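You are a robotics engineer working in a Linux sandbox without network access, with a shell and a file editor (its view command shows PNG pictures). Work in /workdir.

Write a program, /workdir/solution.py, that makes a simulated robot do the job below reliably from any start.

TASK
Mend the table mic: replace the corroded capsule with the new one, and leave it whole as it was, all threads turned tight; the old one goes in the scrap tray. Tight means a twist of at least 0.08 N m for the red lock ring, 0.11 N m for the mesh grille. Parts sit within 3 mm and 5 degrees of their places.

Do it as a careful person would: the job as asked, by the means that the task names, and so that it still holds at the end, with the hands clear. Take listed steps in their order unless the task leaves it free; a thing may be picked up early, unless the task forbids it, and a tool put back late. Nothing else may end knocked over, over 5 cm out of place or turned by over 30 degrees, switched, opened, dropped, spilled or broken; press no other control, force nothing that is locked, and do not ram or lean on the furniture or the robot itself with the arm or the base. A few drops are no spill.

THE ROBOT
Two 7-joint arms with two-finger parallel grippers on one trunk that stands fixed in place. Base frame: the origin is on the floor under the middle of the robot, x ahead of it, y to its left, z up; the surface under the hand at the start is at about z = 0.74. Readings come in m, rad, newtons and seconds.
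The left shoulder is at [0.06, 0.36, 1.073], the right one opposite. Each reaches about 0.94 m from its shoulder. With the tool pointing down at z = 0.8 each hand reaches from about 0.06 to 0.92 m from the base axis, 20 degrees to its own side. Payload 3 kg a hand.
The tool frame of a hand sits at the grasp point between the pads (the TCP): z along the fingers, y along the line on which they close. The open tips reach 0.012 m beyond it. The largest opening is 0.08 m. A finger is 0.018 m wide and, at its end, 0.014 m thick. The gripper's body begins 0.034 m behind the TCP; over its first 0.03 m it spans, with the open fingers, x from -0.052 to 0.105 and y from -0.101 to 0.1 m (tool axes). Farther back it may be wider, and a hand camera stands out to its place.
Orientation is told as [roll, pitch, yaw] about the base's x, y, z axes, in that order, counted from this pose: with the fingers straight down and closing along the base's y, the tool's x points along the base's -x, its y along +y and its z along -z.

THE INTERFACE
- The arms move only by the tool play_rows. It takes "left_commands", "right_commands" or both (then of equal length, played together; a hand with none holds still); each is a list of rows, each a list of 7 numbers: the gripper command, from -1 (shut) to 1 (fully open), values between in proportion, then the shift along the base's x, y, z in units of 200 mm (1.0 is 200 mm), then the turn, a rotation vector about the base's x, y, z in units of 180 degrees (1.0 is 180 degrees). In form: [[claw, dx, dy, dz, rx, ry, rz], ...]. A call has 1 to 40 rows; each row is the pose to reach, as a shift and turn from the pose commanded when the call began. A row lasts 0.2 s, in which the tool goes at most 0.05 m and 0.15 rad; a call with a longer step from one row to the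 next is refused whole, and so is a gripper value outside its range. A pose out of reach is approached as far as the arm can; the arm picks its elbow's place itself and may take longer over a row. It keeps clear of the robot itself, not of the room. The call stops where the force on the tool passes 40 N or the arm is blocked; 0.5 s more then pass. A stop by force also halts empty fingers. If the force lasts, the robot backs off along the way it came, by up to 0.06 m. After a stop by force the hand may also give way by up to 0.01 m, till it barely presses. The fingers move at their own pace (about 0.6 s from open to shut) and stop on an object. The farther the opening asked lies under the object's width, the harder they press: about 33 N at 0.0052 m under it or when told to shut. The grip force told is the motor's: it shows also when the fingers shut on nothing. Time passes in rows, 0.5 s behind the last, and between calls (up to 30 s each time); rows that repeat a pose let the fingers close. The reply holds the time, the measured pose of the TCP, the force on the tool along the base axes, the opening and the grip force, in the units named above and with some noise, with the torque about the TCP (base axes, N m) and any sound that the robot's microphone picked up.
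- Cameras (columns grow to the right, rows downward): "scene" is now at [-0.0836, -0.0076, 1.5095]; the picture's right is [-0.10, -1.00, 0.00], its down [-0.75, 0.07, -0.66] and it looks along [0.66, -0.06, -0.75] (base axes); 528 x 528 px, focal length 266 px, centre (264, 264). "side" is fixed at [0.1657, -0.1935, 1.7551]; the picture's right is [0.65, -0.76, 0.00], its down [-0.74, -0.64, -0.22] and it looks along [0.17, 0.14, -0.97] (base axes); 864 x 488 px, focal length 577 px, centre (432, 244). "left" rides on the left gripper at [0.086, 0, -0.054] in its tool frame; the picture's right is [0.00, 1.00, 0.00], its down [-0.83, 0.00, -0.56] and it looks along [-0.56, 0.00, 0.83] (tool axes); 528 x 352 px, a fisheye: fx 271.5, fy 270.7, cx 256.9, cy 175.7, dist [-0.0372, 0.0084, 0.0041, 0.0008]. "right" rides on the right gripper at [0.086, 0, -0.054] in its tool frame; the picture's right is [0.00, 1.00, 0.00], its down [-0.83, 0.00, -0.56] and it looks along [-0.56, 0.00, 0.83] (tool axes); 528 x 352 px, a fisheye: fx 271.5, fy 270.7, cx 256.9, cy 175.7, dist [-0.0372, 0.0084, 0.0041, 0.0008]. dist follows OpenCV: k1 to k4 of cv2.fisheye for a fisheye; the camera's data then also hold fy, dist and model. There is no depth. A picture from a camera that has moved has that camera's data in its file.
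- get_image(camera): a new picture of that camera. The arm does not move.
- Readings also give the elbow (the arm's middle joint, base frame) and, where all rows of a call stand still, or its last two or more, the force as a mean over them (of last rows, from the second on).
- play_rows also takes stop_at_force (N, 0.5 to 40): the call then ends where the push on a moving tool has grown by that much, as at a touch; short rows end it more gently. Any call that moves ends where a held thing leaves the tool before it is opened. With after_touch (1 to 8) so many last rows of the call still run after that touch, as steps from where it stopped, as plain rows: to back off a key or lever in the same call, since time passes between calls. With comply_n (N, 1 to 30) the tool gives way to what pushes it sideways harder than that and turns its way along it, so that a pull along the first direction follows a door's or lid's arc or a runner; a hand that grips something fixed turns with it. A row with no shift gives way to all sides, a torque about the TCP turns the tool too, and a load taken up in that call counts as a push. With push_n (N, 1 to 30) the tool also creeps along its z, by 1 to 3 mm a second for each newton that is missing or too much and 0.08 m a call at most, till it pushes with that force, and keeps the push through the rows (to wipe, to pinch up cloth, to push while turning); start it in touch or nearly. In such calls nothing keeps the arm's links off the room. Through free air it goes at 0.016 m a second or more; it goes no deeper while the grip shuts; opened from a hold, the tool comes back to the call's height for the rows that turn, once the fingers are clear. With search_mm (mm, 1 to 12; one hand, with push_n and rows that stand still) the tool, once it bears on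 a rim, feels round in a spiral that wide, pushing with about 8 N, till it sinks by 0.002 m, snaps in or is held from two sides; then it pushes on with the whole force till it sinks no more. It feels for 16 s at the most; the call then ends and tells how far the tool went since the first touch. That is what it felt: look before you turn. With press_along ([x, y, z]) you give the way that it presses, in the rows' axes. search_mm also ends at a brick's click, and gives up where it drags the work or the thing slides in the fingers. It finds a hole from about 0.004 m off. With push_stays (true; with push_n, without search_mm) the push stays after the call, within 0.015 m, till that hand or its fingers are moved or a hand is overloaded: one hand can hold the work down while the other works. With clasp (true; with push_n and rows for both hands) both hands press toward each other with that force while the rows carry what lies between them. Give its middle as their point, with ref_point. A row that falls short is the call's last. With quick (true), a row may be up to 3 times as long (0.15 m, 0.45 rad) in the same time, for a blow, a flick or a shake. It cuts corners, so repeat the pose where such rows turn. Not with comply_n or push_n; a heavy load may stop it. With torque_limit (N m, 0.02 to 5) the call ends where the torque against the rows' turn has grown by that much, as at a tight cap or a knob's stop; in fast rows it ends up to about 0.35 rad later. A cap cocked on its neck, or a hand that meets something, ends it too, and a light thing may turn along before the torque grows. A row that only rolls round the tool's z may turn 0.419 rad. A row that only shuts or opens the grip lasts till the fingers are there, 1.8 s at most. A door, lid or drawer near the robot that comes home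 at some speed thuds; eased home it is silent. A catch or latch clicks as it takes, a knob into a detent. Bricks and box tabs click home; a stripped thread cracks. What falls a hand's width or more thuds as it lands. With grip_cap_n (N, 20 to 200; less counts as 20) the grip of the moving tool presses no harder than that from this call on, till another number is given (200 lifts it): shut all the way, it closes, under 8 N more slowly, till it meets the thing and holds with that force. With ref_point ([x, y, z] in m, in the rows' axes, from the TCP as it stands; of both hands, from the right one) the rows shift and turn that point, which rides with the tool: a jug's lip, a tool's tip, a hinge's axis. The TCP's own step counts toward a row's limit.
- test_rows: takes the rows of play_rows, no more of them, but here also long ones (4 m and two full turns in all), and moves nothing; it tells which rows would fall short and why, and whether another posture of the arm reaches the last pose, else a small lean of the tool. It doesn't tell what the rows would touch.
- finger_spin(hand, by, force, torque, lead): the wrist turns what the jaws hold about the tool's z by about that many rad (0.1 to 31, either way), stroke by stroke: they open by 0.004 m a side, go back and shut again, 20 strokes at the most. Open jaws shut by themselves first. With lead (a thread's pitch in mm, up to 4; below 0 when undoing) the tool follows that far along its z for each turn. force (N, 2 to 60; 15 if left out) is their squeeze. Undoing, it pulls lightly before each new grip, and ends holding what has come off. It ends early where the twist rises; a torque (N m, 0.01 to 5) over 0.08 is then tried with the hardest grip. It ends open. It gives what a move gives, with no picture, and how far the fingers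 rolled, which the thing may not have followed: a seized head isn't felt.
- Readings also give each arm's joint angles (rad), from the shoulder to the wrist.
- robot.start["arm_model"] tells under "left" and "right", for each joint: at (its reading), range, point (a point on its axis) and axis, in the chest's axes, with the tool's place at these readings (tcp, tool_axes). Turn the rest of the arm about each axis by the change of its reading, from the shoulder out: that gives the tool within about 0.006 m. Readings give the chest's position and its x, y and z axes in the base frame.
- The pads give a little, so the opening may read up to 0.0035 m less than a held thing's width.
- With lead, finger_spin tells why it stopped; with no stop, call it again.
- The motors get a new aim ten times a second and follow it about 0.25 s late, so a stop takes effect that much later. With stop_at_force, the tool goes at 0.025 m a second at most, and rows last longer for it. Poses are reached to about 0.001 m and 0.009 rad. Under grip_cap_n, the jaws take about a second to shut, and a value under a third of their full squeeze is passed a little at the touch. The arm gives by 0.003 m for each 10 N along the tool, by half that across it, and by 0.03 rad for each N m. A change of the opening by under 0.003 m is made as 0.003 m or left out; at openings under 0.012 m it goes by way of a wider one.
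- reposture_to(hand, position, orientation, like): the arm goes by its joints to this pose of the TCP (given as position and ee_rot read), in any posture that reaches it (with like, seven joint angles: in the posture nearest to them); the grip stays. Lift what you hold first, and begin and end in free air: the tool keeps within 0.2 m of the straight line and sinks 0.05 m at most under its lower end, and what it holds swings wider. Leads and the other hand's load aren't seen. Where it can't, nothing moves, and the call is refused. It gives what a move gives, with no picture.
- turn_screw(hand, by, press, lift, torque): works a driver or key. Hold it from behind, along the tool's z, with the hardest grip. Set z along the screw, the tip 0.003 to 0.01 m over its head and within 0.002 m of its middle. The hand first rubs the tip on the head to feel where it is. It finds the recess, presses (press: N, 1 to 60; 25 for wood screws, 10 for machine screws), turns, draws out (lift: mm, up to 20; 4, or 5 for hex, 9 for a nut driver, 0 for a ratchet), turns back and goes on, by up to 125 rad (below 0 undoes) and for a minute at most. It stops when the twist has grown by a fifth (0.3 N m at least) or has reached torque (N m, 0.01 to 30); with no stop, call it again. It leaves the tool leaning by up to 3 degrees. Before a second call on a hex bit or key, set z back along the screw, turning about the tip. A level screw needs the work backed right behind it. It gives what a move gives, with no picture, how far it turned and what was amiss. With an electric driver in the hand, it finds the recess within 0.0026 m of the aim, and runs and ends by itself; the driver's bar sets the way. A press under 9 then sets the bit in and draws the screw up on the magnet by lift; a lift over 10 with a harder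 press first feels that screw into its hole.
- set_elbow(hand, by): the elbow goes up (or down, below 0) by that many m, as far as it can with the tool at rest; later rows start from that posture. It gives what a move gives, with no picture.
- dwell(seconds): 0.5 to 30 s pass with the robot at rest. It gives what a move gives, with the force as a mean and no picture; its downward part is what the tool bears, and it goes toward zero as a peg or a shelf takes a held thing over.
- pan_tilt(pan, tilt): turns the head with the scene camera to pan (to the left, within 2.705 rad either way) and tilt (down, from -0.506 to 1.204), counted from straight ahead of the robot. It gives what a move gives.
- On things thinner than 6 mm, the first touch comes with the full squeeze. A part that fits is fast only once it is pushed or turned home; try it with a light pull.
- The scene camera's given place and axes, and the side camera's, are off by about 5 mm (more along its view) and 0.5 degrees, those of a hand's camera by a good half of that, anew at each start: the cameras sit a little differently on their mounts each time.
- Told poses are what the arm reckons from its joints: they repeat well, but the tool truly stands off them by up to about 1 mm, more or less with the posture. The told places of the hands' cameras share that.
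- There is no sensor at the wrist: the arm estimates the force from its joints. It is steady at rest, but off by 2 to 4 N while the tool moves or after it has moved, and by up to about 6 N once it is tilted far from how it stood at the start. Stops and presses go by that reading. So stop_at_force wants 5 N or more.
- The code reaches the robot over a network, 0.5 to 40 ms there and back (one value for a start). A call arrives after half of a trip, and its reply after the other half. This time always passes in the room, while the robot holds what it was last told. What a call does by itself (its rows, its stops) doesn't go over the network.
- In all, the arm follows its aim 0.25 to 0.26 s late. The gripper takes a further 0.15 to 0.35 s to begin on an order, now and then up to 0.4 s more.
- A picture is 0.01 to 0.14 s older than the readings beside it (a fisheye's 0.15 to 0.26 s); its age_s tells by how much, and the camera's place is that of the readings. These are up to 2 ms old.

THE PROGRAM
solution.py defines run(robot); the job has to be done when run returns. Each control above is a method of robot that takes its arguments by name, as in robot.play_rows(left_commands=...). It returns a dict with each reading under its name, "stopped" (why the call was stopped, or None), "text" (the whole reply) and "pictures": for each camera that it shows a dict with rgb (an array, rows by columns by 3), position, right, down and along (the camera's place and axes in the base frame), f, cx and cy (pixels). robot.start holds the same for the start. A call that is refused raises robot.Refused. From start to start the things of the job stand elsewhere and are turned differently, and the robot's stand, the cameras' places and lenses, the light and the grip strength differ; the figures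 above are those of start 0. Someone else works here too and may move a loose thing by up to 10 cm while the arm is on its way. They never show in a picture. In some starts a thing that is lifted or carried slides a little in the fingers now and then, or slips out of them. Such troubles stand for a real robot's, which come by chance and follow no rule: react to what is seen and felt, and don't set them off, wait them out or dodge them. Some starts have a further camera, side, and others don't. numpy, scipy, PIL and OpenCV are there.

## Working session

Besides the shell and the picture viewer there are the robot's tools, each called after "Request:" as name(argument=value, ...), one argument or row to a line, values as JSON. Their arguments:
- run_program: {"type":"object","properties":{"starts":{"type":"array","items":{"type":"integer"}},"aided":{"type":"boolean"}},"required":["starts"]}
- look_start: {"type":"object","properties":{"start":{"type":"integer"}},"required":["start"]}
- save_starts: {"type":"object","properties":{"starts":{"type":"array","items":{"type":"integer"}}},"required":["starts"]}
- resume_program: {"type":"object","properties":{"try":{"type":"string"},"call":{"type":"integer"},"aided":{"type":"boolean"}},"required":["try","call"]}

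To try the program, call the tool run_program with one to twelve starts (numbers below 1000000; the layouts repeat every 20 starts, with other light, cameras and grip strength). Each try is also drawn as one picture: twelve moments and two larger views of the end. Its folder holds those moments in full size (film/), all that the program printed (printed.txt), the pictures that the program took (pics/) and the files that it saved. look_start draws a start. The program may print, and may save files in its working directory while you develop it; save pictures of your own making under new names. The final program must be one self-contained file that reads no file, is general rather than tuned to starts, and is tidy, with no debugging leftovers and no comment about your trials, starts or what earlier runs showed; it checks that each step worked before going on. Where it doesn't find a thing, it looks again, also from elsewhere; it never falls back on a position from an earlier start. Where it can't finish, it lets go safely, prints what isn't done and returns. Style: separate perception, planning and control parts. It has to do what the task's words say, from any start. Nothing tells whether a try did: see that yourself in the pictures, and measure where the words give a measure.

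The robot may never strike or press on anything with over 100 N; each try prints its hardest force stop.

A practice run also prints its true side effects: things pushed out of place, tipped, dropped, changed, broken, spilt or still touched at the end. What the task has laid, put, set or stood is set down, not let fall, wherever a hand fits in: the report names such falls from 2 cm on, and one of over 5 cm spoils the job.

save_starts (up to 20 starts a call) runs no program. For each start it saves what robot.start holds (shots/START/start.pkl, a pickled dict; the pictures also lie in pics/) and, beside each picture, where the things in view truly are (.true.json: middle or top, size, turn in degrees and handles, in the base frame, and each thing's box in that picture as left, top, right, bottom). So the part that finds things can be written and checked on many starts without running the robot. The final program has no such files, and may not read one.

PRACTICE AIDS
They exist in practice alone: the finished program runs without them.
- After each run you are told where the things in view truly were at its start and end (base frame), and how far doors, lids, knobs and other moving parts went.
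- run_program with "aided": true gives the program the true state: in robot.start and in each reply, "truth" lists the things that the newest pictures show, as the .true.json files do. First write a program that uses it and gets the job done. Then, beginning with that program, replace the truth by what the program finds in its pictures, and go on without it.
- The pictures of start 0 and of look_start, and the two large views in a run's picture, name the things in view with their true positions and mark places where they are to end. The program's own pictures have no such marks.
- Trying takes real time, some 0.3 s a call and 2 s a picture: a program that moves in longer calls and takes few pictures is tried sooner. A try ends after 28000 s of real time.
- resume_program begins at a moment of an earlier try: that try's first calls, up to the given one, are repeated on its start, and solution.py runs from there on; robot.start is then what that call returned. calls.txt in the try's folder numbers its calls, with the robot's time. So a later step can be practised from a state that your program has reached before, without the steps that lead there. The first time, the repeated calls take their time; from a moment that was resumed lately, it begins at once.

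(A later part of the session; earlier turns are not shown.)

View /workdir/pics/scenes0.png

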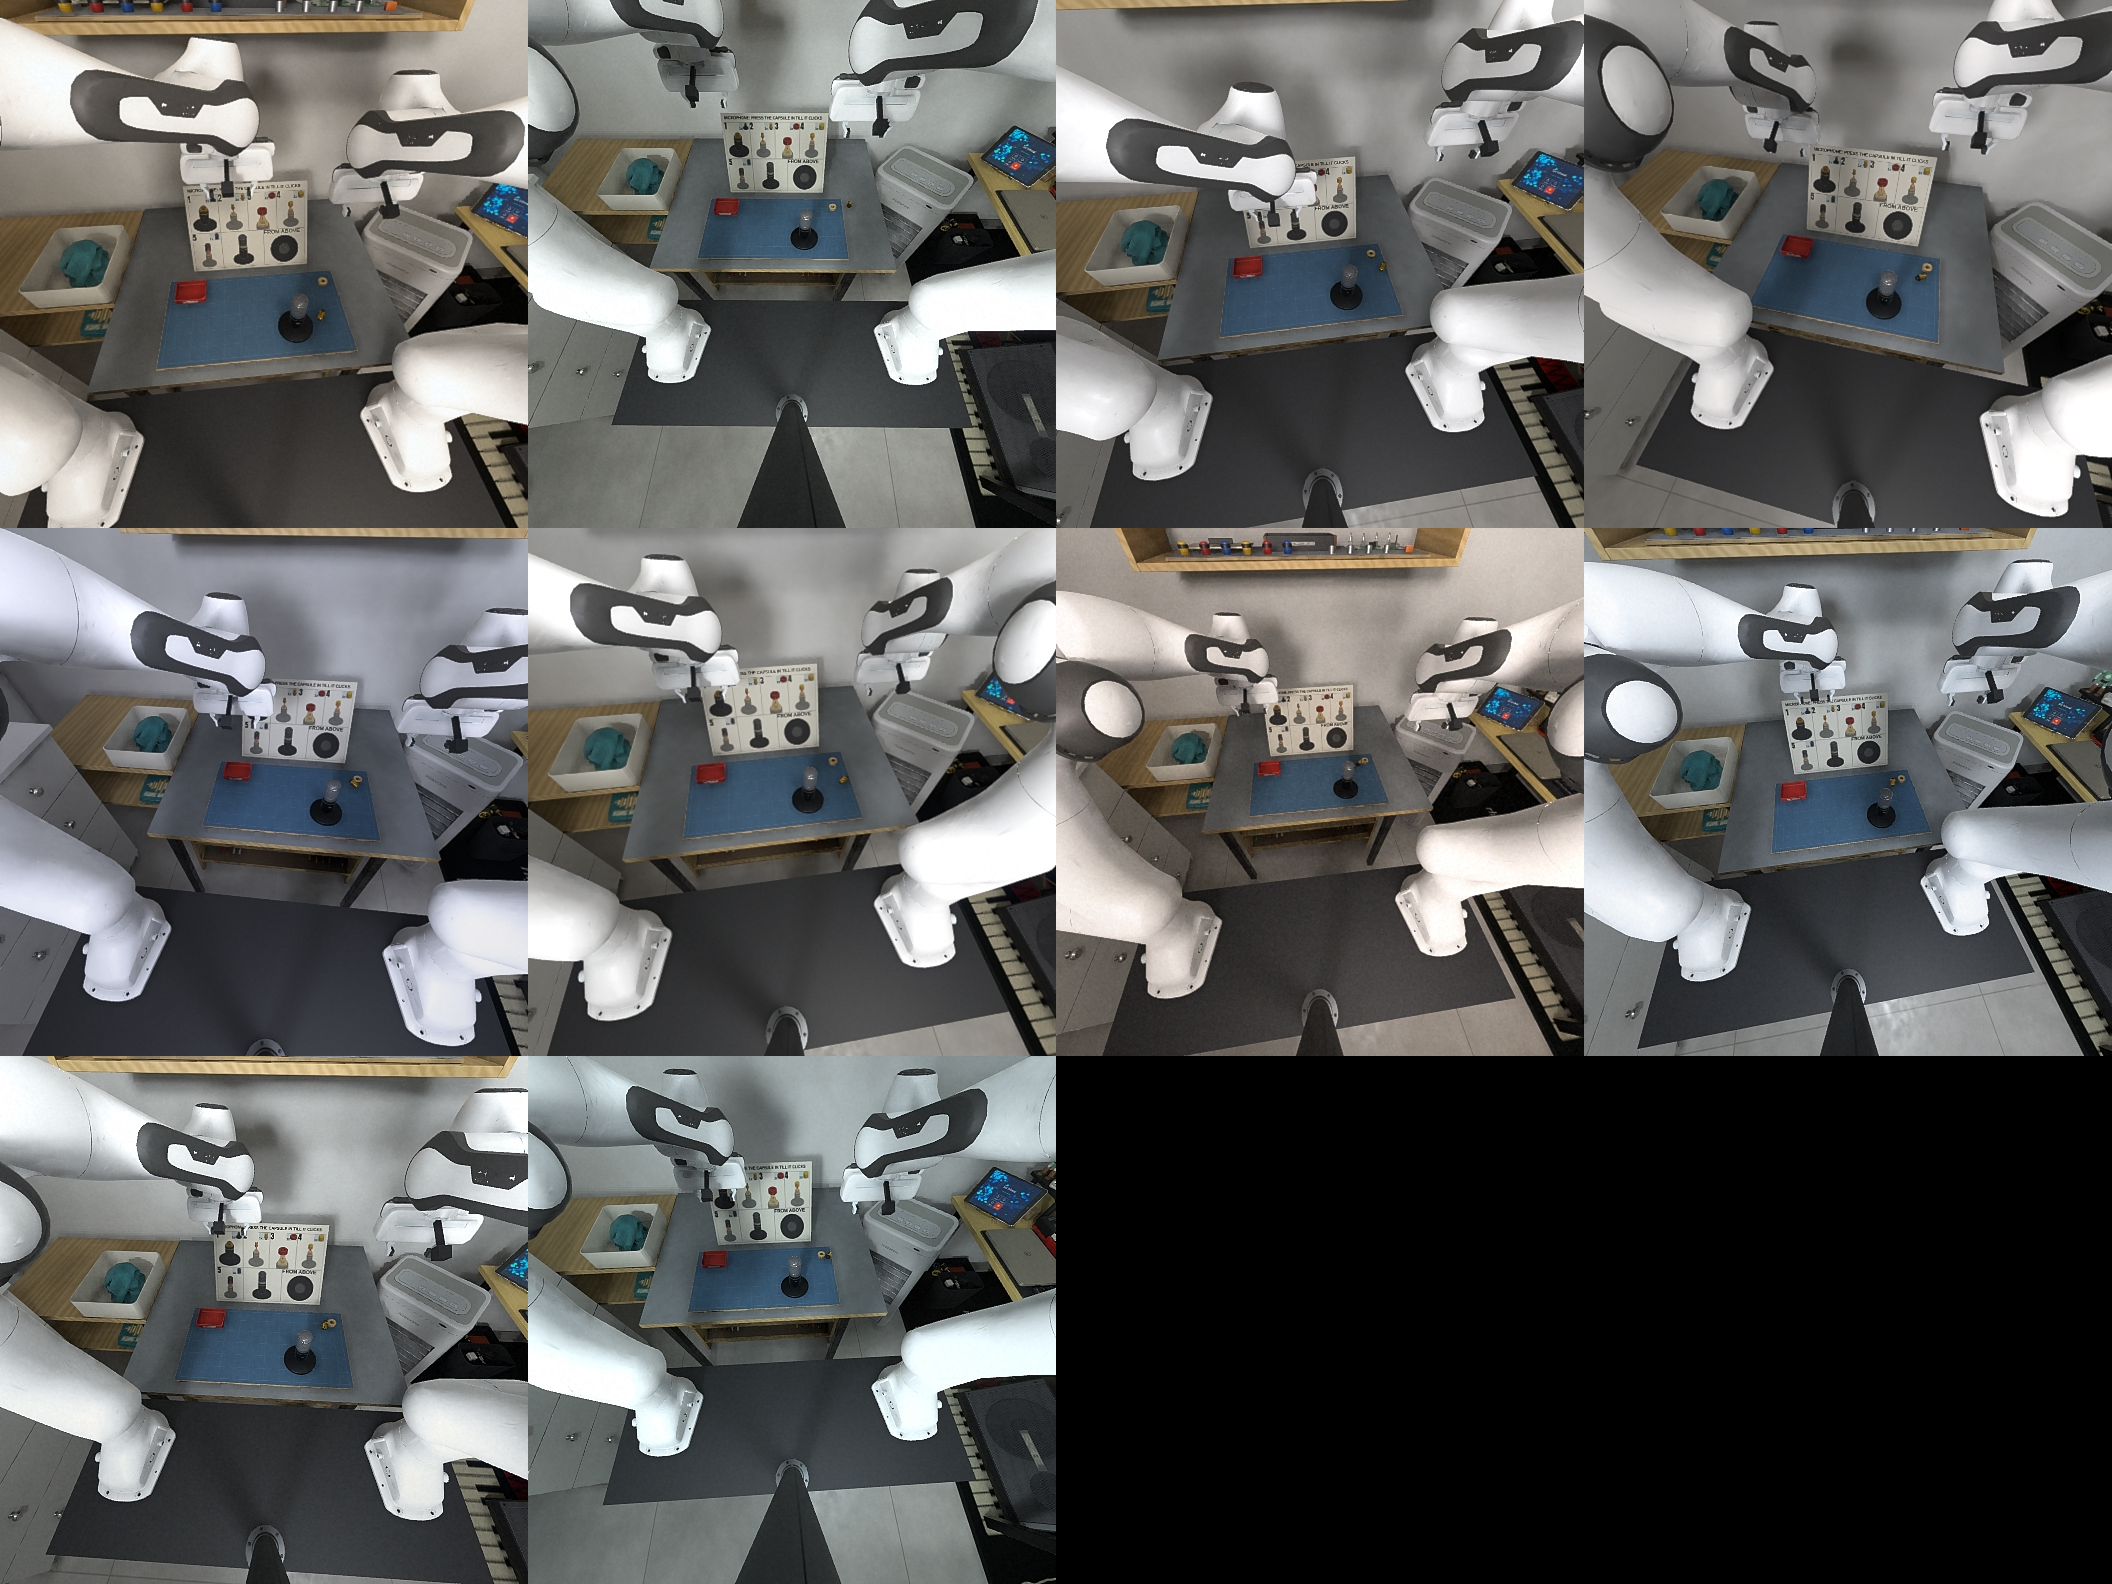

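View /workdir/pics/scenes1.png

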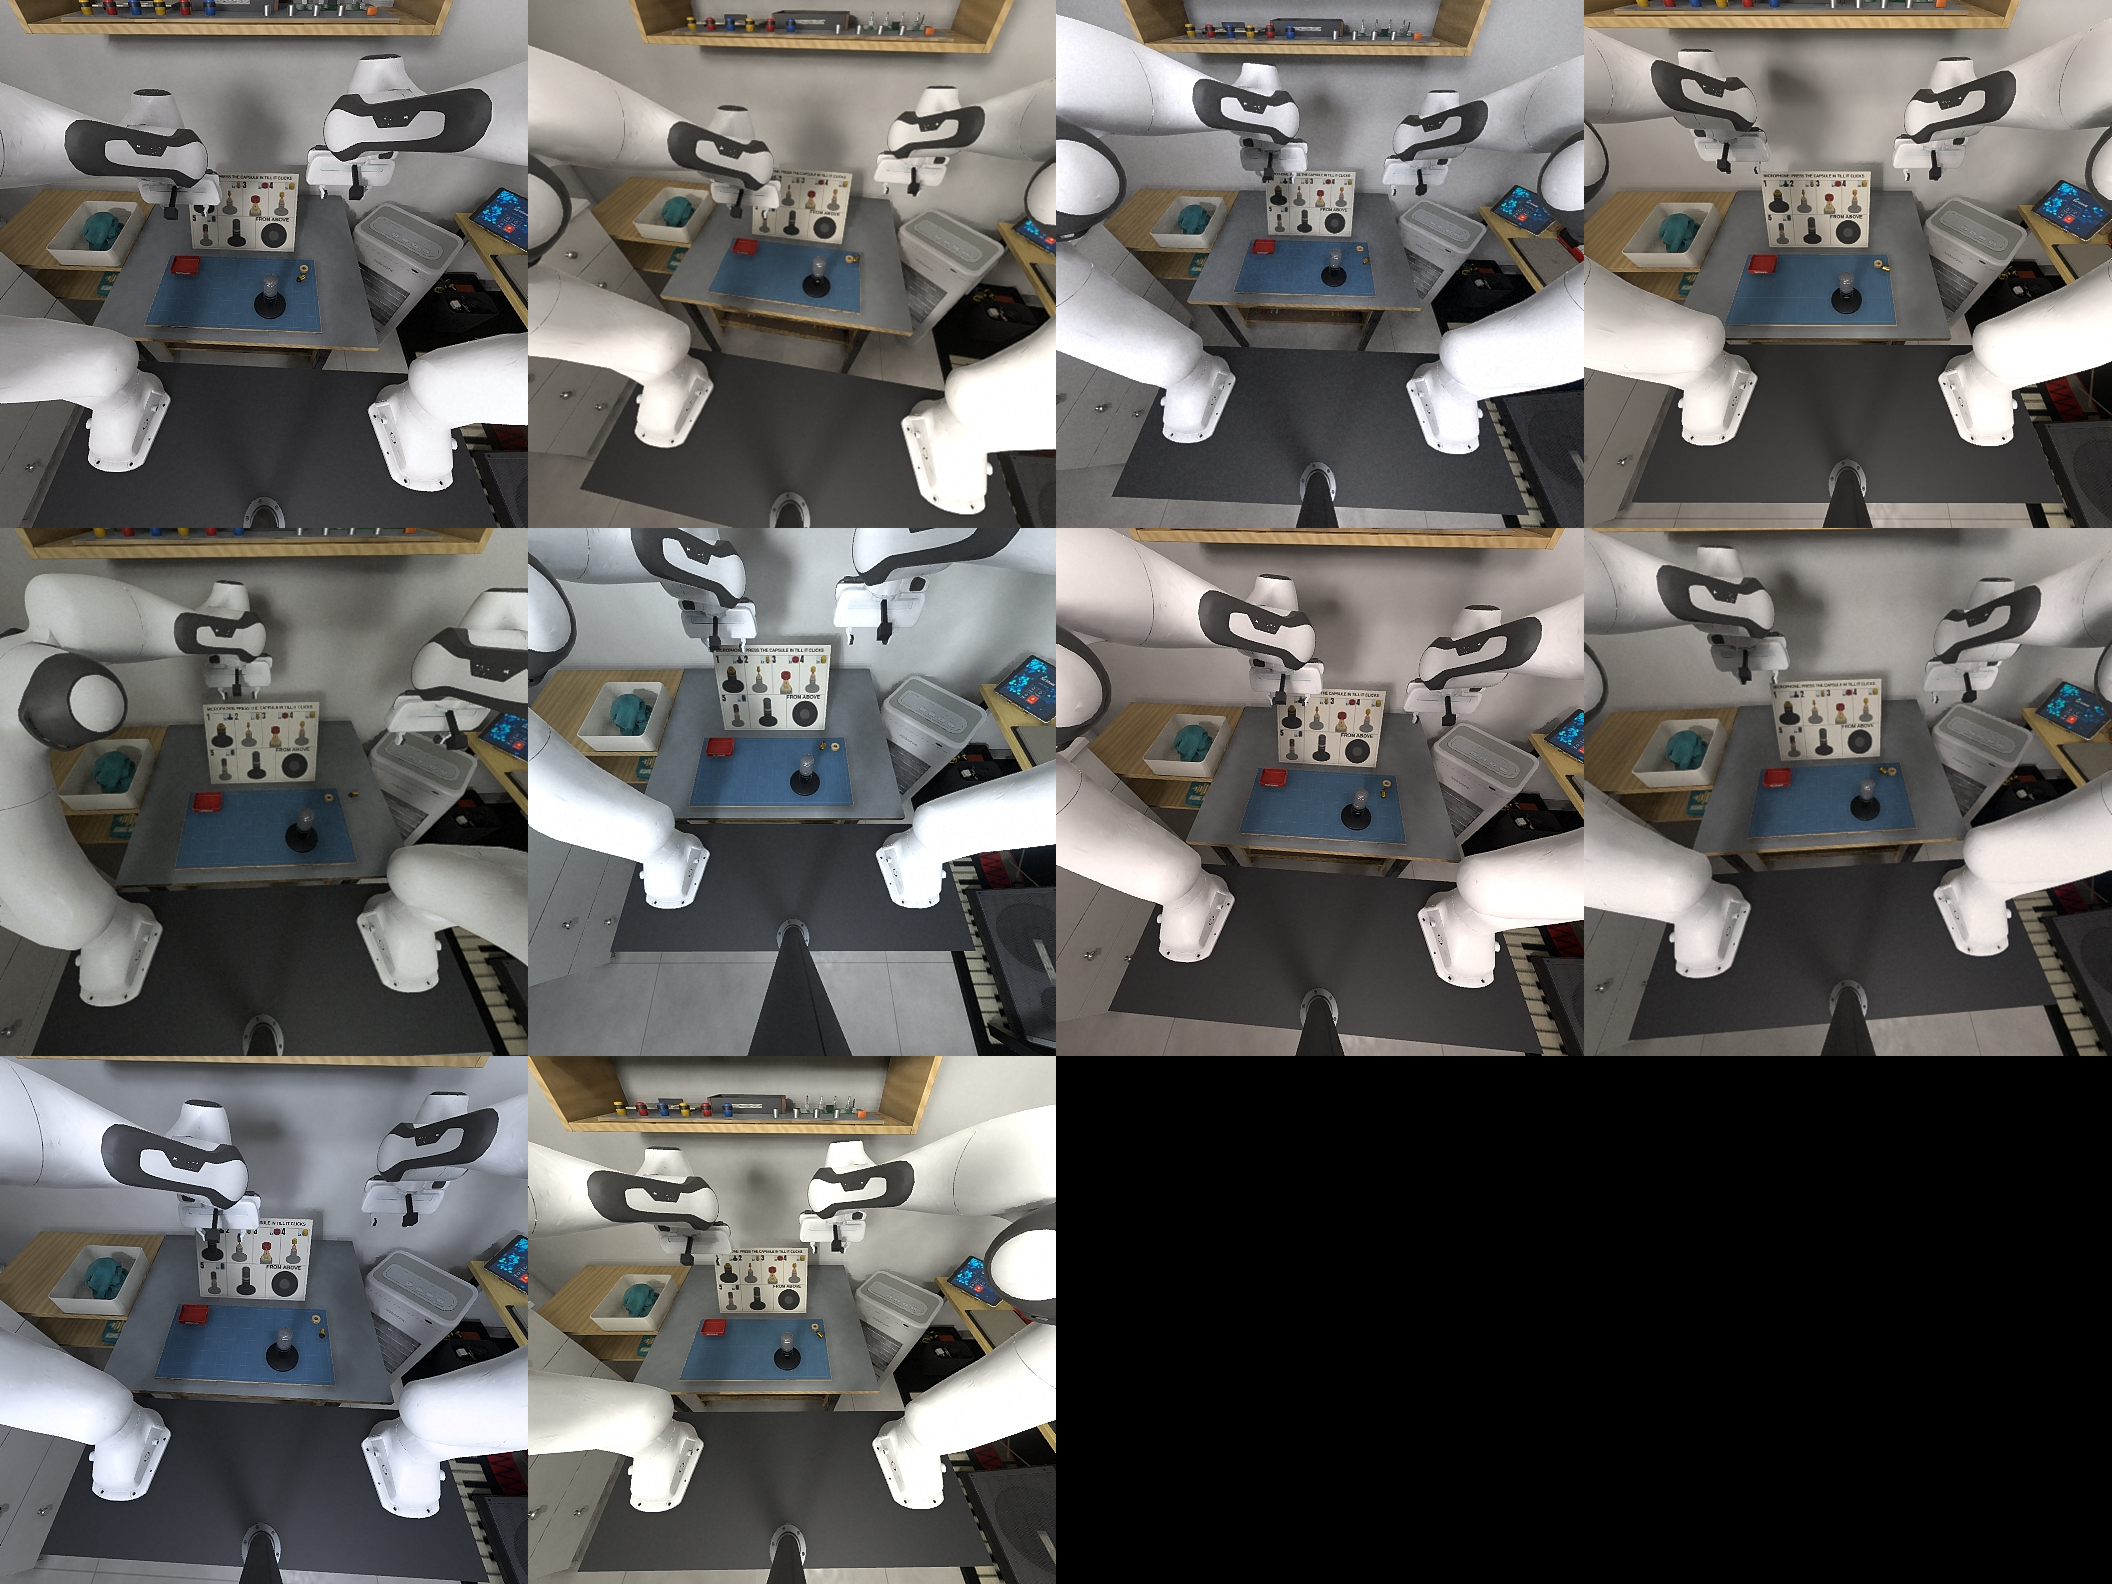

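```bash
cd /workdir; python3 -c "
import json,glob,pickle
for s in range(20):
    d=pickle.load(open(f'shots/{s}/start.pkl','rb'))
    seen={}
    for f in glob.glob(f'shots/{s}/pics/*.true.json'):
        for t in json.load(open(f))['things']:
            if 'top' in t: continue
            if 'size' not in t: print('  odd',t); continue
            seen[t['name']]=t
    g=seen['mesh grille']['centre']; c=seen.get('new capsule')
    print(s,len(d['pictures']),'L',d['left_position'],'R',d['right_position'],'mic',g,seen['mesh grille']['yaw'],'cap',c and (c['centre'],[round(a-b,3) for a,b in zip(c['centre'],g)][:2],c['yaw'],c['tilt']),[k for k in seen if k not in ('blue project board','mesh grille','microphone leaflet','new capsule','scrap tray','table mic')])
"
python3 -c "
import cv2,numpy as np,json
out=[]
for s in range(20):
    t=[t for t in json.load(open(f'/workdir/shots/{s}/pics/000_side.true.json'))['things'] if 'leaflet' in t['name']] if __import__('os').path.exists(f'/workdir/shots/{s}/pics/000_side.true.json') else None
    print(s,t and t[0]['box'], json.load(open(f'/workdir/shots/{s}/pics/000_side.json'))['position'] if t else None)
"
```

```text
0 4 L [0.4842, 0.02, 1.1352] R [0.434, -0.307, 1.0967] mic [0.32, -0.145, 0.868] -90.0 cap ([0.346, -0.232, 0.76], [0.026, -0.087], 147.0, 98) []
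1 4 L [0.6338, 0.2536, 1.1351] R [0.4891, -0.1877, 1.1386] mic [0.42, -0.045, 0.868] -90.0 cap ([0.601, -0.247, 0.751], [0.181, -0.202], -68.0, 98) []
2 4 L [0.4078, 0.0421, 1.0557] R [0.4734, -0.4313, 1.1441] mic [0.32, -0.145, 0.868] -90.0 cap ([0.414, -0.297, 0.76], [0.094, -0.152], 146.0, 98) []
3 4 L [0.587, 0.3525, 1.0602] R [0.5842, -0.1265, 1.1282] mic [0.32, 0.005, 0.868] -90.0 cap ([0.433, -0.1, 0.76], [0.113, -0.105], -59.0, 98) []
4 4 L [0.5076, 0.1459, 1.0699] R [0.4756, -0.3479, 1.0677] mic [0.47, -0.145, 0.868] -90.0 cap ([0.605, -0.251, 0.76], [0.135, -0.106], -135.0, 98) []
  odd {'name': 'cooler swing button', 'centre': [0.777, -0.669, 0.76], 'handles': [[0.777, -0.669, 0.762]], 'moves': 'slides', 'axis': [0.0, 0.0, -1.0], 'now': -0.0, 'shut_open': [0.0, 0.001]}
  odd {'name': 'cooler swing button', 'centre': [0.777, -0.669, 0.76], 'handles': [[0.777, -0.669, 0.762]], 'moves': 'slides', 'axis': [0.0, 0.0, -1.0], 'now': -0.0, 'shut_open': [0.0, 0.001]}
  odd {'name': 'cooler swing button', 'centre': [0.777, -0.669, 0.76], 'handles': [[0.777, -0.669, 0.762]], 'moves': 'slides', 'axis': [0.0, 0.0, -1.0], 'now': -0.0, 'shut_open': [0.0, 0.001], 'box': [97, 192, 111, 204]}
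  odd {'name': 'cooler swing button', 'centre': [0.777, -0.669, 0.76], 'handles': [[0.777, -0.669, 0.762]], 'moves': 'slides', 'axis': [0.0, 0.0, -1.0], 'now': -0.0, 'shut_open': [0.0, 0.001], 'box': [-16, 186, -9, 194]}
5 4 L [0.5557, 0.1253, 1.0877] R [0.5804, -0.3873, 1.0467] mic [0.42, -0.145, 0.868] -90.0 cap ([0.483, -0.285, 0.76], [0.063, -0.14], 126.0, 98) []
6 4 L [0.6717, 0.145, 1.0573] R [0.4867, -0.4425, 1.0742] mic [0.52, -0.195, 0.868] -90.0 cap ([0.659, -0.284, 0.76], [0.139, -0.089], -43.0, 98) []
7 4 L [0.6101, 0.0023, 1.0758] R [0.4547, -0.4325, 1.1285] mic [0.32, -0.195, 0.868] -90.0 cap ([0.465, -0.277, 0.76], [0.145, -0.082], 168.0, 98) []
8 4 L [0.5541, 0.1466, 1.0861] R [0.4088, -0.3117, 1.1399] mic [0.32, -0.095, 0.868] -90.0 cap ([0.465, -0.192, 0.76], [0.145, -0.097], 116.0, 98) []
9 4 L [0.6133, 0.1935, 1.0436] R [0.5011, -0.2712, 1.0639] mic [0.47, -0.045, 0.868] -90.0 cap ([0.618, -0.199, 0.76], [0.148, -0.154], -32.0, 98) []
10 4 L [0.4643, 0.2408, 1.0702] R [0.4894, -0.1756, 1.1208] mic [0.37, 0.005, 0.868] -90.0 cap ([0.479, -0.105, 0.76], [0.109, -0.11], -49.0, 98) []
11 4 L [0.494, 0.2402, 1.0537] R [0.6604, -0.2311, 1.0737] mic [0.47, 0.005, 0.868] -90.0 cap ([0.632, -0.15, 0.76], [0.162, -0.155], 146.0, 98) []
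12 4 L [0.5846, 0.1608, 1.126] R [0.6057, -0.2858, 1.0764] mic [0.47, -0.045, 0.868] -90.0 cap ([0.555, -0.191, 0.76], [0.085, -0.146], 144.0, 98) []
  odd {'name': 'cooler swing button', 'centre': [0.677, -0.519, 0.76], 'handles': [[0.677, -0.519, 0.762]], 'moves': 'slides', 'axis': [0.0, 0.0, -1.0], 'now': -0.0, 'shut_open': [0.0, 0.001]}
  odd {'name': 'cooler swing button', 'centre': [0.677, -0.519, 0.76], 'handles': [[0.677, -0.519, 0.762]], 'moves': 'slides', 'axis': [0.0, 0.0, -1.0], 'now': -0.0, 'shut_open': [0.0, 0.001]}
  odd {'name': 'cooler swing button', 'centre': [0.677, -0.519, 0.76], 'handles': [[0.677, -0.519, 0.762]], 'moves': 'slides', 'axis': [0.0, 0.0, -1.0], 'now': -0.0, 'shut_open': [0.0, 0.001], 'box': [90, 139, 104, 153]}
  odd {'name': 'cooler swing button', 'centre': [0.677, -0.519, 0.76], 'handles': [[0.677, -0.519, 0.762]], 'moves': 'slides', 'axis': [0.0, 0.0, -1.0], 'now': -0.0, 'shut_open': [0.0, 0.001], 'box': [-42, 146, -36, 155]}
13 4 L [0.5951, 0.334, 1.0915] R [0.574, -0.2314, 1.0819] mic [0.32, 0.005, 0.868] -90.0 cap ([0.454, -0.144, 0.76], [0.134, -0.149], -109.0, 98) []
14 4 L [0.6718, 0.0456, 1.0719] R [0.379, -0.3972, 1.1148] mic [0.32, -0.145, 0.868] -90.0 cap ([0.495, -0.368, 0.751], [0.175, -0.223], -154.0, 98) []
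15 4 L [0.6166, 0.2022, 1.0644] R [0.5316, -0.197, 1.1363] mic [0.32, -0.045, 0.868] -90.0 cap ([0.482, -0.119, 0.76], [0.162, -0.074], 161.0, 98) []
16 4 L [0.5524, 0.1445, 1.0899] R [0.5505, -0.2924, 1.0492] mic [0.37, -0.095, 0.868] -90.0 cap ([0.476, -0.202, 0.76], [0.106, -0.107], 177.0, 98) []
  odd {'name': 'cooler swing button', 'centre': [0.727, -0.619, 0.76], 'handles': [[0.727, -0.619, 0.762]], 'moves': 'slides', 'axis': [0.0, 0.0, -1.0], 'now': -0.0, 'shut_open': [0.0, 0.001]}
  odd {'name': 'cooler cool button', 'centre': [0.698, -0.65, 0.76], 'handles': [[0.698, -0.65, 0.762]], 'moves': 'slides', 'axis': [0.0, 0.0, -1.0], 'now': -0.0, 'shut_open': [0.0, 0.001]}
  odd {'name': 'cooler swing button', 'centre': [0.727, -0.619, 0.76], 'handles': [[0.727, -0.619, 0.762]], 'moves': 'slides', 'axis': [0.0, 0.0, -1.0], 'now': -0.0, 'shut_open': [0.0, 0.001]}
  odd {'name': 'cooler cool button', 'centre': [0.698, -0.65, 0.76], 'handles': [[0.698, -0.65, 0.762]], 'moves': 'slides', 'axis': [0.0, 0.0, -1.0], 'now': -0.0, 'shut_open': [0.0, 0.001]}
  odd {'name': 'cooler swing button', 'centre': [0.727, -0.619, 0.76], 'handles': [[0.727, -0.619, 0.762]], 'moves': 'slides', 'axis': [0.0, 0.0, -1.0], 'now': -0.0, 'shut_open': [0.0, 0.001], 'box': [107, 178, 121, 191]}
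  odd {'name': 'cooler cool button', 'centre': [0.698, -0.65, 0.76], 'handles': [[0.698, -0.65, 0.762]], 'moves': 'slides', 'axis': [0.0, 0.0, -1.0], 'now': -0.0, 'shut_open': [0.0, 0.001], 'box': [89, 164, 102, 178]}
  odd {'name': 'cooler swing button', 'centre': [0.727, -0.619, 0.76], 'handles': [[0.727, -0.619, 0.762]], 'moves': 'slides', 'axis': [0.0, 0.0, -1.0], 'now': -0.0, 'shut_open': [0.0, 0.001], 'box': [-32, 147, -26, 157]}
  odd {'name': 'cooler cool button', 'centre': [0.698, -0.65, 0.76], 'handles': [[0.698, -0.65, 0.762]], 'moves': 'slides', 'axis': [0.0, 0.0, -1.0], 'now': -0.0, 'shut_open': [0.0, 0.001], 'box': [-40, 139, -33, 149]}
17 4 L [0.6198, 0.2198, 1.1063] R [0.5553, -0.3612, 1.0596] mic [0.37, -0.095, 0.868] -90.0 cap ([0.534, -0.183, 0.76], [0.164, -0.088], -90.0, 98) []
  odd {'name': 'cooler swing button', 'centre': [0.677, -0.569, 0.76], 'handles': [[0.677, -0.569, 0.762]], 'moves': 'slides', 'axis': [0.0, 0.0, -1.0], 'now': -0.0, 'shut_open': [0.0, 0.001]}
  odd {'name': 'cooler cool button', 'centre': [0.648, -0.6, 0.76], 'handles': [[0.648, -0.6, 0.762]], 'moves': 'slides', 'axis': [0.0, 0.0, -1.0], 'now': -0.0, 'shut_open': [0.0, 0.001]}
  odd {'name': 'cooler speed button', 'centre': [0.618, -0.632, 0.76], 'handles': [[0.618, -0.632, 0.762]], 'moves': 'slides', 'axis': [0.0, 0.0, -1.0], 'now': -0.0, 'shut_open': [0.0, 0.001]}
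  odd {'name': 'cooler swing button', 'centre': [0.677, -0.569, 0.76], 'handles': [[0.677, -0.569, 0.762]], 'moves': 'slides', 'axis': [0.0, 0.0, -1.0], 'now': -0.0, 'shut_open': [0.0, 0.001]}
  odd {'name': 'cooler cool button', 'centre': [0.648, -0.6, 0.76], 'handles': [[0.648, -0.6, 0.762]], 'moves': 'slides', 'axis': [0.0, 0.0, -1.0], 'now': -0.0, 'shut_open': [0.0, 0.001]}
  odd {'name': 'cooler speed button', 'centre': [0.618, -0.632, 0.76], 'handles': [[0.618, -0.632, 0.762]], 'moves': 'slides', 'axis': [0.0, 0.0, -1.0], 'now': -0.0, 'shut_open': [0.0, 0.001]}
  odd {'name': 'cooler swing button', 'centre': [0.677, -0.569, 0.76], 'handles': [[0.677, -0.569, 0.762]], 'moves': 'slides', 'axis': [0.0, 0.0, -1.0], 'now': -0.0, 'shut_open': [0.0, 0.001], 'box': [115, 124, 131, 139]}
  odd {'name': 'cooler cool button', 'centre': [0.648, -0.6, 0.76], 'handles': [[0.648, -0.6, 0.762]], 'moves': 'slides', 'axis': [0.0, 0.0, -1.0], 'now': -0.0, 'shut_open': [0.0, 0.001], 'box': [97, 110, 113, 126]}
  odd {'name': 'cooler speed button', 'centre': [0.618, -0.632, 0.76], 'handles': [[0.618, -0.632, 0.762]], 'moves': 'slides', 'axis': [0.0, 0.0, -1.0], 'now': -0.0, 'shut_open': [0.0, 0.001], 'box': [79, 95, 96, 113]}
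  odd {'name': 'cooler swing button', 'centre': [0.677, -0.569, 0.76], 'handles': [[0.677, -0.569, 0.762]], 'moves': 'slides', 'axis': [0.0, 0.0, -1.0], 'now': -0.0, 'shut_open': [0.0, 0.001], 'box': [-9, 175, -2, 183]}
  odd {'name': 'cooler cool button', 'centre': [0.648, -0.6, 0.76], 'handles': [[0.648, -0.6, 0.762]], 'moves': 'slides', 'axis': [0.0, 0.0, -1.0], 'now': -0.0, 'shut_open': [0.0, 0.001], 'box': [-18, 166, -11, 174]}
  odd {'name': 'cooler speed button', 'centre': [0.618, -0.632, 0.76], 'handles': [[0.618, -0.632, 0.762]], 'moves': 'slides', 'axis': [0.0, 0.0, -1.0], 'now': -0.0, 'shut_open': [0.0, 0.001], 'box': [-27, 157, -20, 166]}
18 4 L [0.499, 0.1389, 1.0883] R [0.592, -0.3345, 1.09] mic [0.32, -0.045, 0.868] -90.0 cap ([0.413, -0.186, 0.76], [0.093, -0.141], -12.0, 98) []
19 4 L [0.5016, 0.2667, 1.1204] R [0.5641, -0.1366, 1.1257] mic [0.37, 0.005, 0.868] -90.0 cap ([0.483, -0.136, 0.76], [0.113, -0.141], -142.0, 98) []
0 [433, 0, 717, 192] [0.1657, -0.1935, 1.7551]
1 [193, 0, 464, 210] [0.153, 0.1145, 1.7557]
2 [288, 372, 532, 488] [0.5218, -0.0238, 2.1614]
3 [267, 0, 537, 131] [0.1741, 0.1258, 1.7858]
4 [348, 20, 568, 174] [0.1035, -0.082, 2.0906]
5 [319, 0, 590, 122] [0.1707, -0.0738, 1.776]
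6 [350, 0, 635, 163] [0.2341, -0.1385, 1.7661]
7 [133, 76, 382, 329] [0.1381, 0.1003, 1.7478]
8 [393, 0, 675, 221] [0.0872, -0.1381, 1.7619]
9 [343, 0, 633, 151] [0.1825, -0.0656, 1.7513]
10 [375, 333, 713, 488] [0.5255, 0.0655, 1.7761]
11 [110, 165, 301, 471] [0.4857, 0.2565, 1.7914]
12 [414, 0, 733, 195] [0.2612, -0.131, 1.7729]
13 [547, 173, 779, 470] [0.3586, -0.0529, 1.8012]
14 [234, 0, 502, 133] [0.1879, -0.0528, 1.7754]
15 [466, 39, 686, 316] [0.1546, -0.1904, 1.7077]
16 [403, 0, 695, 146] [0.2181, -0.0542, 1.7818]
17 [434, 0, 700, 238] [0.2895, -0.0931, 1.8171]
18 [435, 0, 734, 244] [0.0943, -0.1903, 1.7914]
19 [414, 0, 661, 250] [0.1597, -0.1018, 1.7282]
```

```bash
cd /workdir; python3 -c "
import cv2,numpy as np
a=cv2.imread('shots/13/pics/000_side.png')[150:488,520:800]
a=cv2.rotate(a,cv2.ROTATE_90_COUNTERCLOCKWISE)
b=cv2.imread('shots/0/pics/000_left.png')[100:320,70:400]
b=cv2.rotate(b,cv2.ROTATE_180)
a=cv2.resize(a,None,fx=3,fy=3,interpolation=cv2.INTER_CUBIC);b=cv2.resize(b,None,fx=3,fy=3,interpolation=cv2.INTER_CUBIC)
W=max(a.shape[1],b.shape[1])
pad=lambda x:cv2.copyMakeBorder(x,0,0,0,W-x.shape[1],0)
cv2.imwrite('pics/leaf.png',np.vstack([pad(a),pad(b)]))
"
```

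```text
(no output)
```

View /workdir/pics/leaf.png

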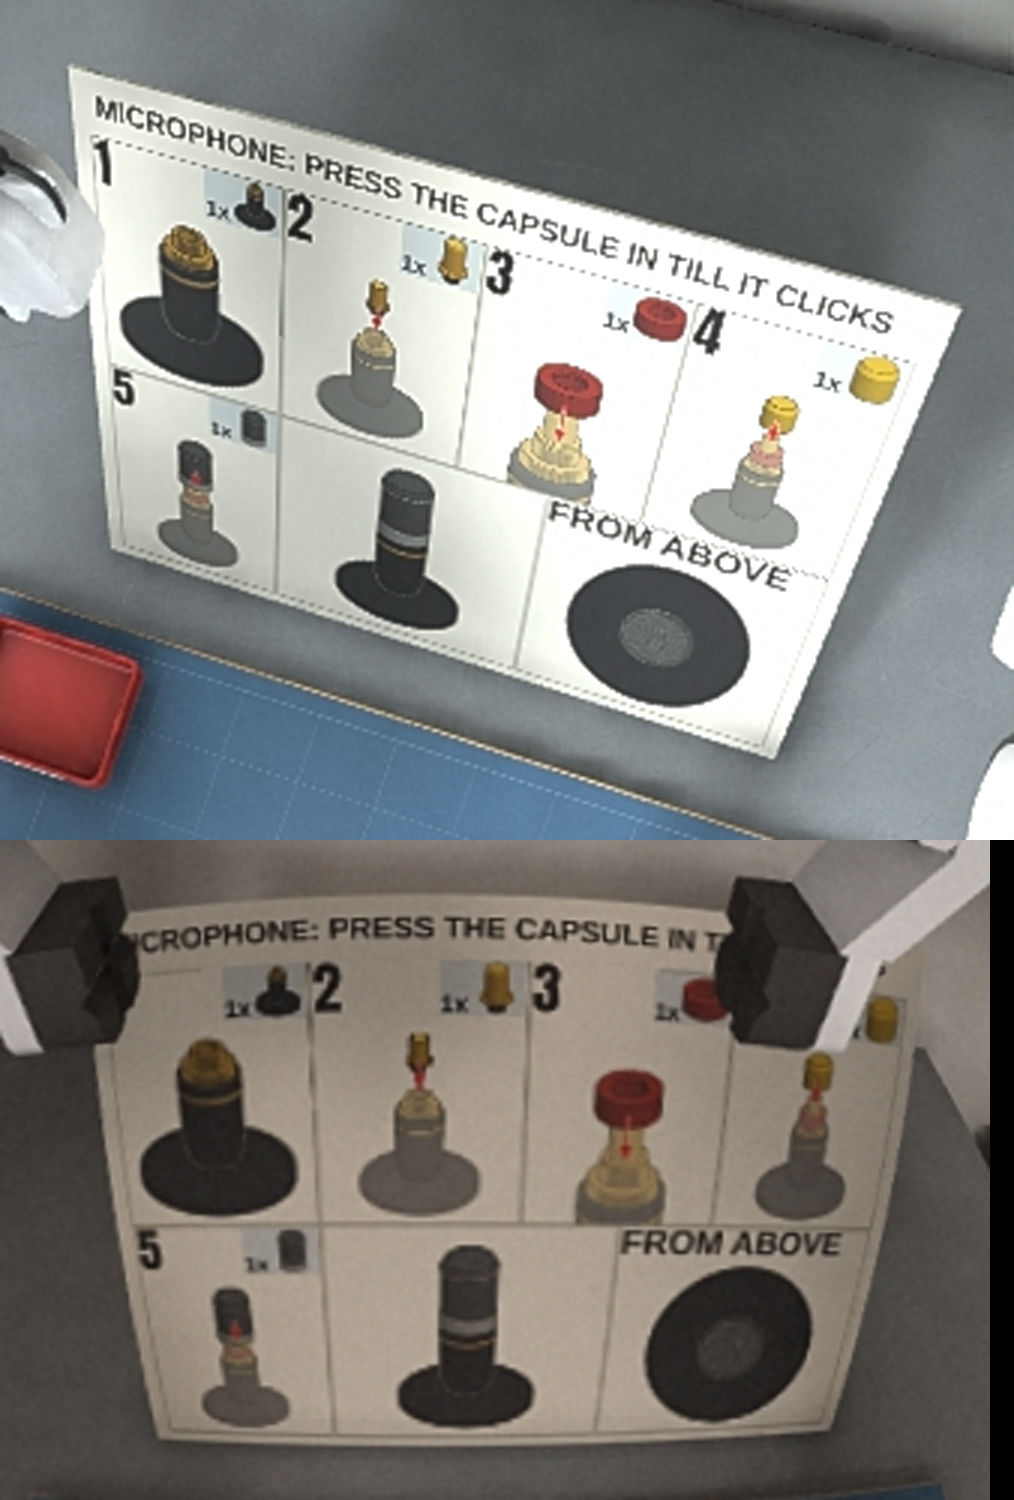

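```bash
mkdir -p /workdir/dev; cd /workdir/dev; cat > xlib.py <<'EOF'
import numpy as np, cv2, pickle, time
from scipy.spatial.transform import Rotation as Rot
DOWN = np.diag([-1.0, 1.0, -1.0])
def rv(v): return Rot.from_rotvec(v).as_matrix()
def rz(a): return rv([0,0,np.radians(a)])
def ry(a): return rv([0,np.radians(a),0])
def rx(a): return rv([np.radians(a),0,0])
A=lambda *a: np.array(a,float)
class X:
    def __init__(s, robot):
        s.r=robot; s.last=robot.start; s.truth=robot.start.get('truth'); s.n=0
        s.grip={'left':1.0,'right':1.0}
        s.cmd={h:(s.pos(h),s.rot(h)) for h in ('left','right')}
    def pos(s,h): return np.array(s.last[h+'_position'])
    def rot(s,h): return Rot.from_euler('xyz',s.last[h+'_ee_rot']).as_matrix()@DOWN
    def take(s,r,tag='',h=None,full=False):
        if 'left_position' in r: s.last=r
        if r.get('truth'): s.truth=r['truth']
        if full: print(tag,'FULL',r['text'])
        elif h:
            extra=[l for l in r['text'].split('\n') if not l.startswith(('t:','left_','right_','chest','head'))]
            print(tag,'t',r['t'],h,r[h+'_position'],r[h+'_ee_rot'],'F',r[h+'_contact_force'],'T',r[h+'_wrist_torque'],'w',r[h+'_width'],r[h+'_gripper_force'],'stop',r['stopped'],extra)
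        return r
    def sync(s,h): s.cmd[h]=(s.pos(h),s.rot(h))
    def rows(s,h,p,R,g,step=0.04,turn=0.13,hold=0):
        p0,R0=s.cmd[h]
        d=p-p0; w=Rot.from_matrix(R@R0.T).as_rotvec()
        n=int(max(1,np.ceil(np.linalg.norm(d)/step),np.ceil(np.linalg.norm(w)/turn)))
        rows=[[g,*(d*k/n/0.2),*(w*k/n/np.pi)] for k in range(1,n+1)]
        return [[float(v) for v in r] for r in rows+[rows[-1]]*hold]
    def move(s,h,p=None,R=None,g=None,step=0.04,turn=0.13,hold=0,tag='move',full=False,**kw):
        p=s.cmd[h][0] if p is None else np.array(p,float); R=s.cmd[h][1] if R is None else R
        if g is not None: s.grip[h]=g
        while True:
            rows=s.rows(h,p,R,s.grip[h],step,turn,hold)
            part=rows[:40]
            r=s.take(s.r.play_rows(**{h+'_commands':part},**kw),tag,h,full)
            if r['stopped'] or 'push_n' in kw or 'comply_n' in kw: s.sync(h); return r
            p0,R0=s.cmd[h]; e=np.array(part[-1]); s.cmd[h]=(p0+e[1:4]*0.2, rv(e[4:]*np.pi)@R0)
            if len(rows)<=40: return r
    def rel(s,h,d,**kw): return s.move(h,s.cmd[h][0]+np.array(d,float),**kw)
    def width(s,h,w,**kw): return s.move(h,g=w/0.04-1,tag='grip',**kw)
    def pic(s,cam,tag=''):
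        r=s.r.get_image(camera=cam); s.take(r)
        p=r['pictures'][cam]; s.n+=1
        pickle.dump(dict(pic=p,reply={k:v for k,v in r.items() if k!='pictures'}),open(f'x{s.n:02d}_{tag}_{cam}.pkl','wb'))
        return p
    def thing(s,name,t=None):
        for t in (t or s.truth):
            if t['name']==name and 'centre' in t: return t
    def show(s,*skip):
        for t in s.truth:
            if 'centre' in t and not any(k in t['name'] for k in ('board','leaflet','cooler','tray')): print('   truth',{k:v for k,v in t.items() if k!='box'})
    def aim(s,h,target,dist,yaw=0,pitch=0,**kw):
        R=rz(yaw)@ry(pitch)@DOWN
        cam=A(0.086,0,-0.054); al=A(-0.56,0,0.83)
        return s.move(h,np.array(target)-R@(cam+al*dist),R,**kw)
EOF
cat > e1.py <<'EOF'
def run(robot):
    x=X(robot); print(x.truth)
    m=A(*x.thing('mesh grille')['centre']); c=A(*x.thing('new capsule')['centre'])
    x.move('left',A(0.45,0.25,1.1),full=True)
    x.aim('right',c,0.14,yaw=0); x.pic('right','cap')
    x.aim('right',c,0.14,yaw=60); x.pic('right','cap')
    x.rel('right',[0,0,0.1])
    h=A(m[0]+0.15,m[1]-0.13,0.76)
    x.aim('right',h,0.14,yaw=0); x.pic('right','holder')
    x.aim('right',h+A(0,0,0),0.16,yaw=0,pitch=30); x.pic('right','holder')
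    x.move('right',A(m[0]+0.1,m[1]-0.1,1.0),DOWN)
    x.aim('right',m,0.17,yaw=0); x.pic('right','mic')
    x.move('right',A(0.4,-0.35,1.05),DOWN)
    lf=A(*x.thing('microphone leaflet',robot.start['truth'])['centre'])
    for dy,dz in ((0.1,0.05),(-0.1,0.05),(0.05,-0.05)):
        x.aim('left',lf+A(0,dy,dz),0.2,pitch=-20); x.pic('left','leaf')
    print(robot.get_image(camera='scene')['text'])
    print(robot.test_rows(left_commands=[[1,0,0,0,0,0,0],[1,3,0,0,0,0,0]]))
EOF
cat xlib.py e1.py > ../solution.py
```

```text
(no output)
```

Request:
run_program(
  starts=[0],
  aided=true,
)

```text
start 0: the program ran to its end; ended at 22 s after 22 calls; force stops 0; side effects: none; picture: runs/002_start0/film.png
truly, at the start (base frame, m): new capsule middle [0.346, -0.232, 0.76], turned 147.0 degrees; mesh grille middle [0.32, -0.145, 0.868], turned -90.0 degrees; scrap tray top [0.475, 0.185, 0.753], turned -90.0 degrees; microphone leaflet middle [0.675, -0.025, 0.873], turned -90.0 degrees; table mic middle [0.32, -0.145, 0.8], turned -90.0 degrees; blue project board middle [0.38, -0.025, 0.75], turned -90.0 degrees; scrap tray middle [0.475, 0.185, 0.76], turned -90.0 degrees
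truly, at the end (base frame, m): new capsule middle [0.344, -0.244, 0.76], turned -138.0 degrees; mesh grille middle [0.318, -0.168, 0.868], turned -104.0 degrees; scrap tray top [0.475, 0.185, 0.753], turned -90.0 degrees; microphone leaflet middle [0.675, -0.025, 0.873], turned -90.0 degrees; scrap tray middle [0.475, 0.185, 0.76], turned -90.0 degrees; blue project board middle [0.38, -0.025, 0.75], turned -90.0 degrees; table mic middle [0.318, -0.168, 0.8], turned -104.0 degrees
truly, parts that move: cooler swing button slides from 0 (shut) to 1 (open) mm: -0 at the start, -0 to -0 on the way, -0 at the end
[2.094, -4.538]"]
move t 13.0 right [0.4194, -0.245, 0.9998] [0.004, -0.005, 0.0] F [0.0, 0.4, -0.8] T [-0.04, 0.05, -0.12] w 0.08 0.0 stop None ["right joints allow a turn about the tool's z of: [2.618, -4.712]"]
move t 14.3 right [0.3106, -0.1451, 0.955] [-0.002, -0.005, 0.0] F [0.9, 0.7, 1.1] T [0.02, 0.06, 0.3] w 0.08 0.0 stop None ["right joints allow a turn about the tool's z of: [2.094, -5.061]"]
move t 16.3 right [0.4002, -0.3497, 1.0502] [0.007, 0.0, 0.001] F [0.1, 1.2, -0.7] T [-0.09, 0.19, 0.05] w 0.08 0.1 stop None ["right joints allow a turn about the tool's z of: [2.967, -4.538]"]
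move t 18.4 left [0.6125, 0.0751, 1.0196] [0.002, -0.347, 0.002] F [1.2, -0.2, 0.6] T [0.05, 0.16, 0.16] w 0.08 0.0 stop None ["left joints allow a turn about the tool's z of: [4.363, -1.396]"]
move t 20.0 left [0.6125, -0.1246, 1.0196] [0.004, -0.347, 0.003] F [0.9, 0.4, 1.8] T [-0.04, 0.22, 0.15] w 0.08 0.1 stop None ["left joints allow a turn about the tool's z of: [4.887, -1.222]"]
move t 21.6 left [0.6116, 0.025, 0.9194] [-0.002, -0.349, 0.002] F [-1.3, 1.0, 3.2] T [-0.13, 0.03, 0.02] w 0.08 0.0 stop None ["left joints allow a turn about the tool's z of: [4.887, -2.094]"]
taken
{'stopped': None, 'text': 'left hand would fall short: row 2 (row 2: the arm is stretched; short by 0.351 m and 0.0 rad; no clear posture reaches the last pose from here)', 'left hand would fall short': 'row 2 (row 2: the arm is stretched; short by 0.351 m and 0.0 rad; no clear posture reaches the last pose from here)', 'truth': [{'name': 'new capsule', 'centre': [0.344, -0.244, 0.76], 'size': [0.023, 0.023, 0.036], 'yaw': -138.0, 'tilt': 98, 'foot_top_z': [0.741, 0.778]}, {'name': 'mesh grille', 'centre': [0.318, -0.168, 0.868], 'size': [0.044, 0.044, 0.068], 'yaw': -104.0, 'tilt': 0, 'foot_top_z': [0.834, 0.902]}, {'name': 'scrap tray', 'top': [0.475, 0.185, 0.753], 'size': [0.088, 0.068], 'yaw': -90.0}, {'name': 'microphone leaflet', 'centre': [0.675, -0.025, 0.873], 'size': [0.42, 0.193, 0.265], 'yaw': -90.0, 'tilt': 0, 'foot_top_z': [0.74, 1.005]}, {'name': 'scrap tray', 'centre': [0.475, 0.185, 0.76], 'size': [0.1, 0.08, 0.022], 'yaw': -90.0, 'tilt': 0, 'foot_top_z': [0.749, 0.771]}, {'name': 'blue project board', 'centre': [0.38, -0.025, 0.75], 'size': [0.58, 0.31, 0.02], 'yaw': -90.0, 'tilt': 0, 'foot_top_z': [0.74, 0.759]}, {'name': 'table mic', 'centre': [0.318, -0.168, 0.8], 'size':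 [0.11, 0.11, 0.103], 'yaw': -104.0, 'tilt': 0, 'foot_top_z': [0.749, 0.852]}], 'pictures': {}}
```

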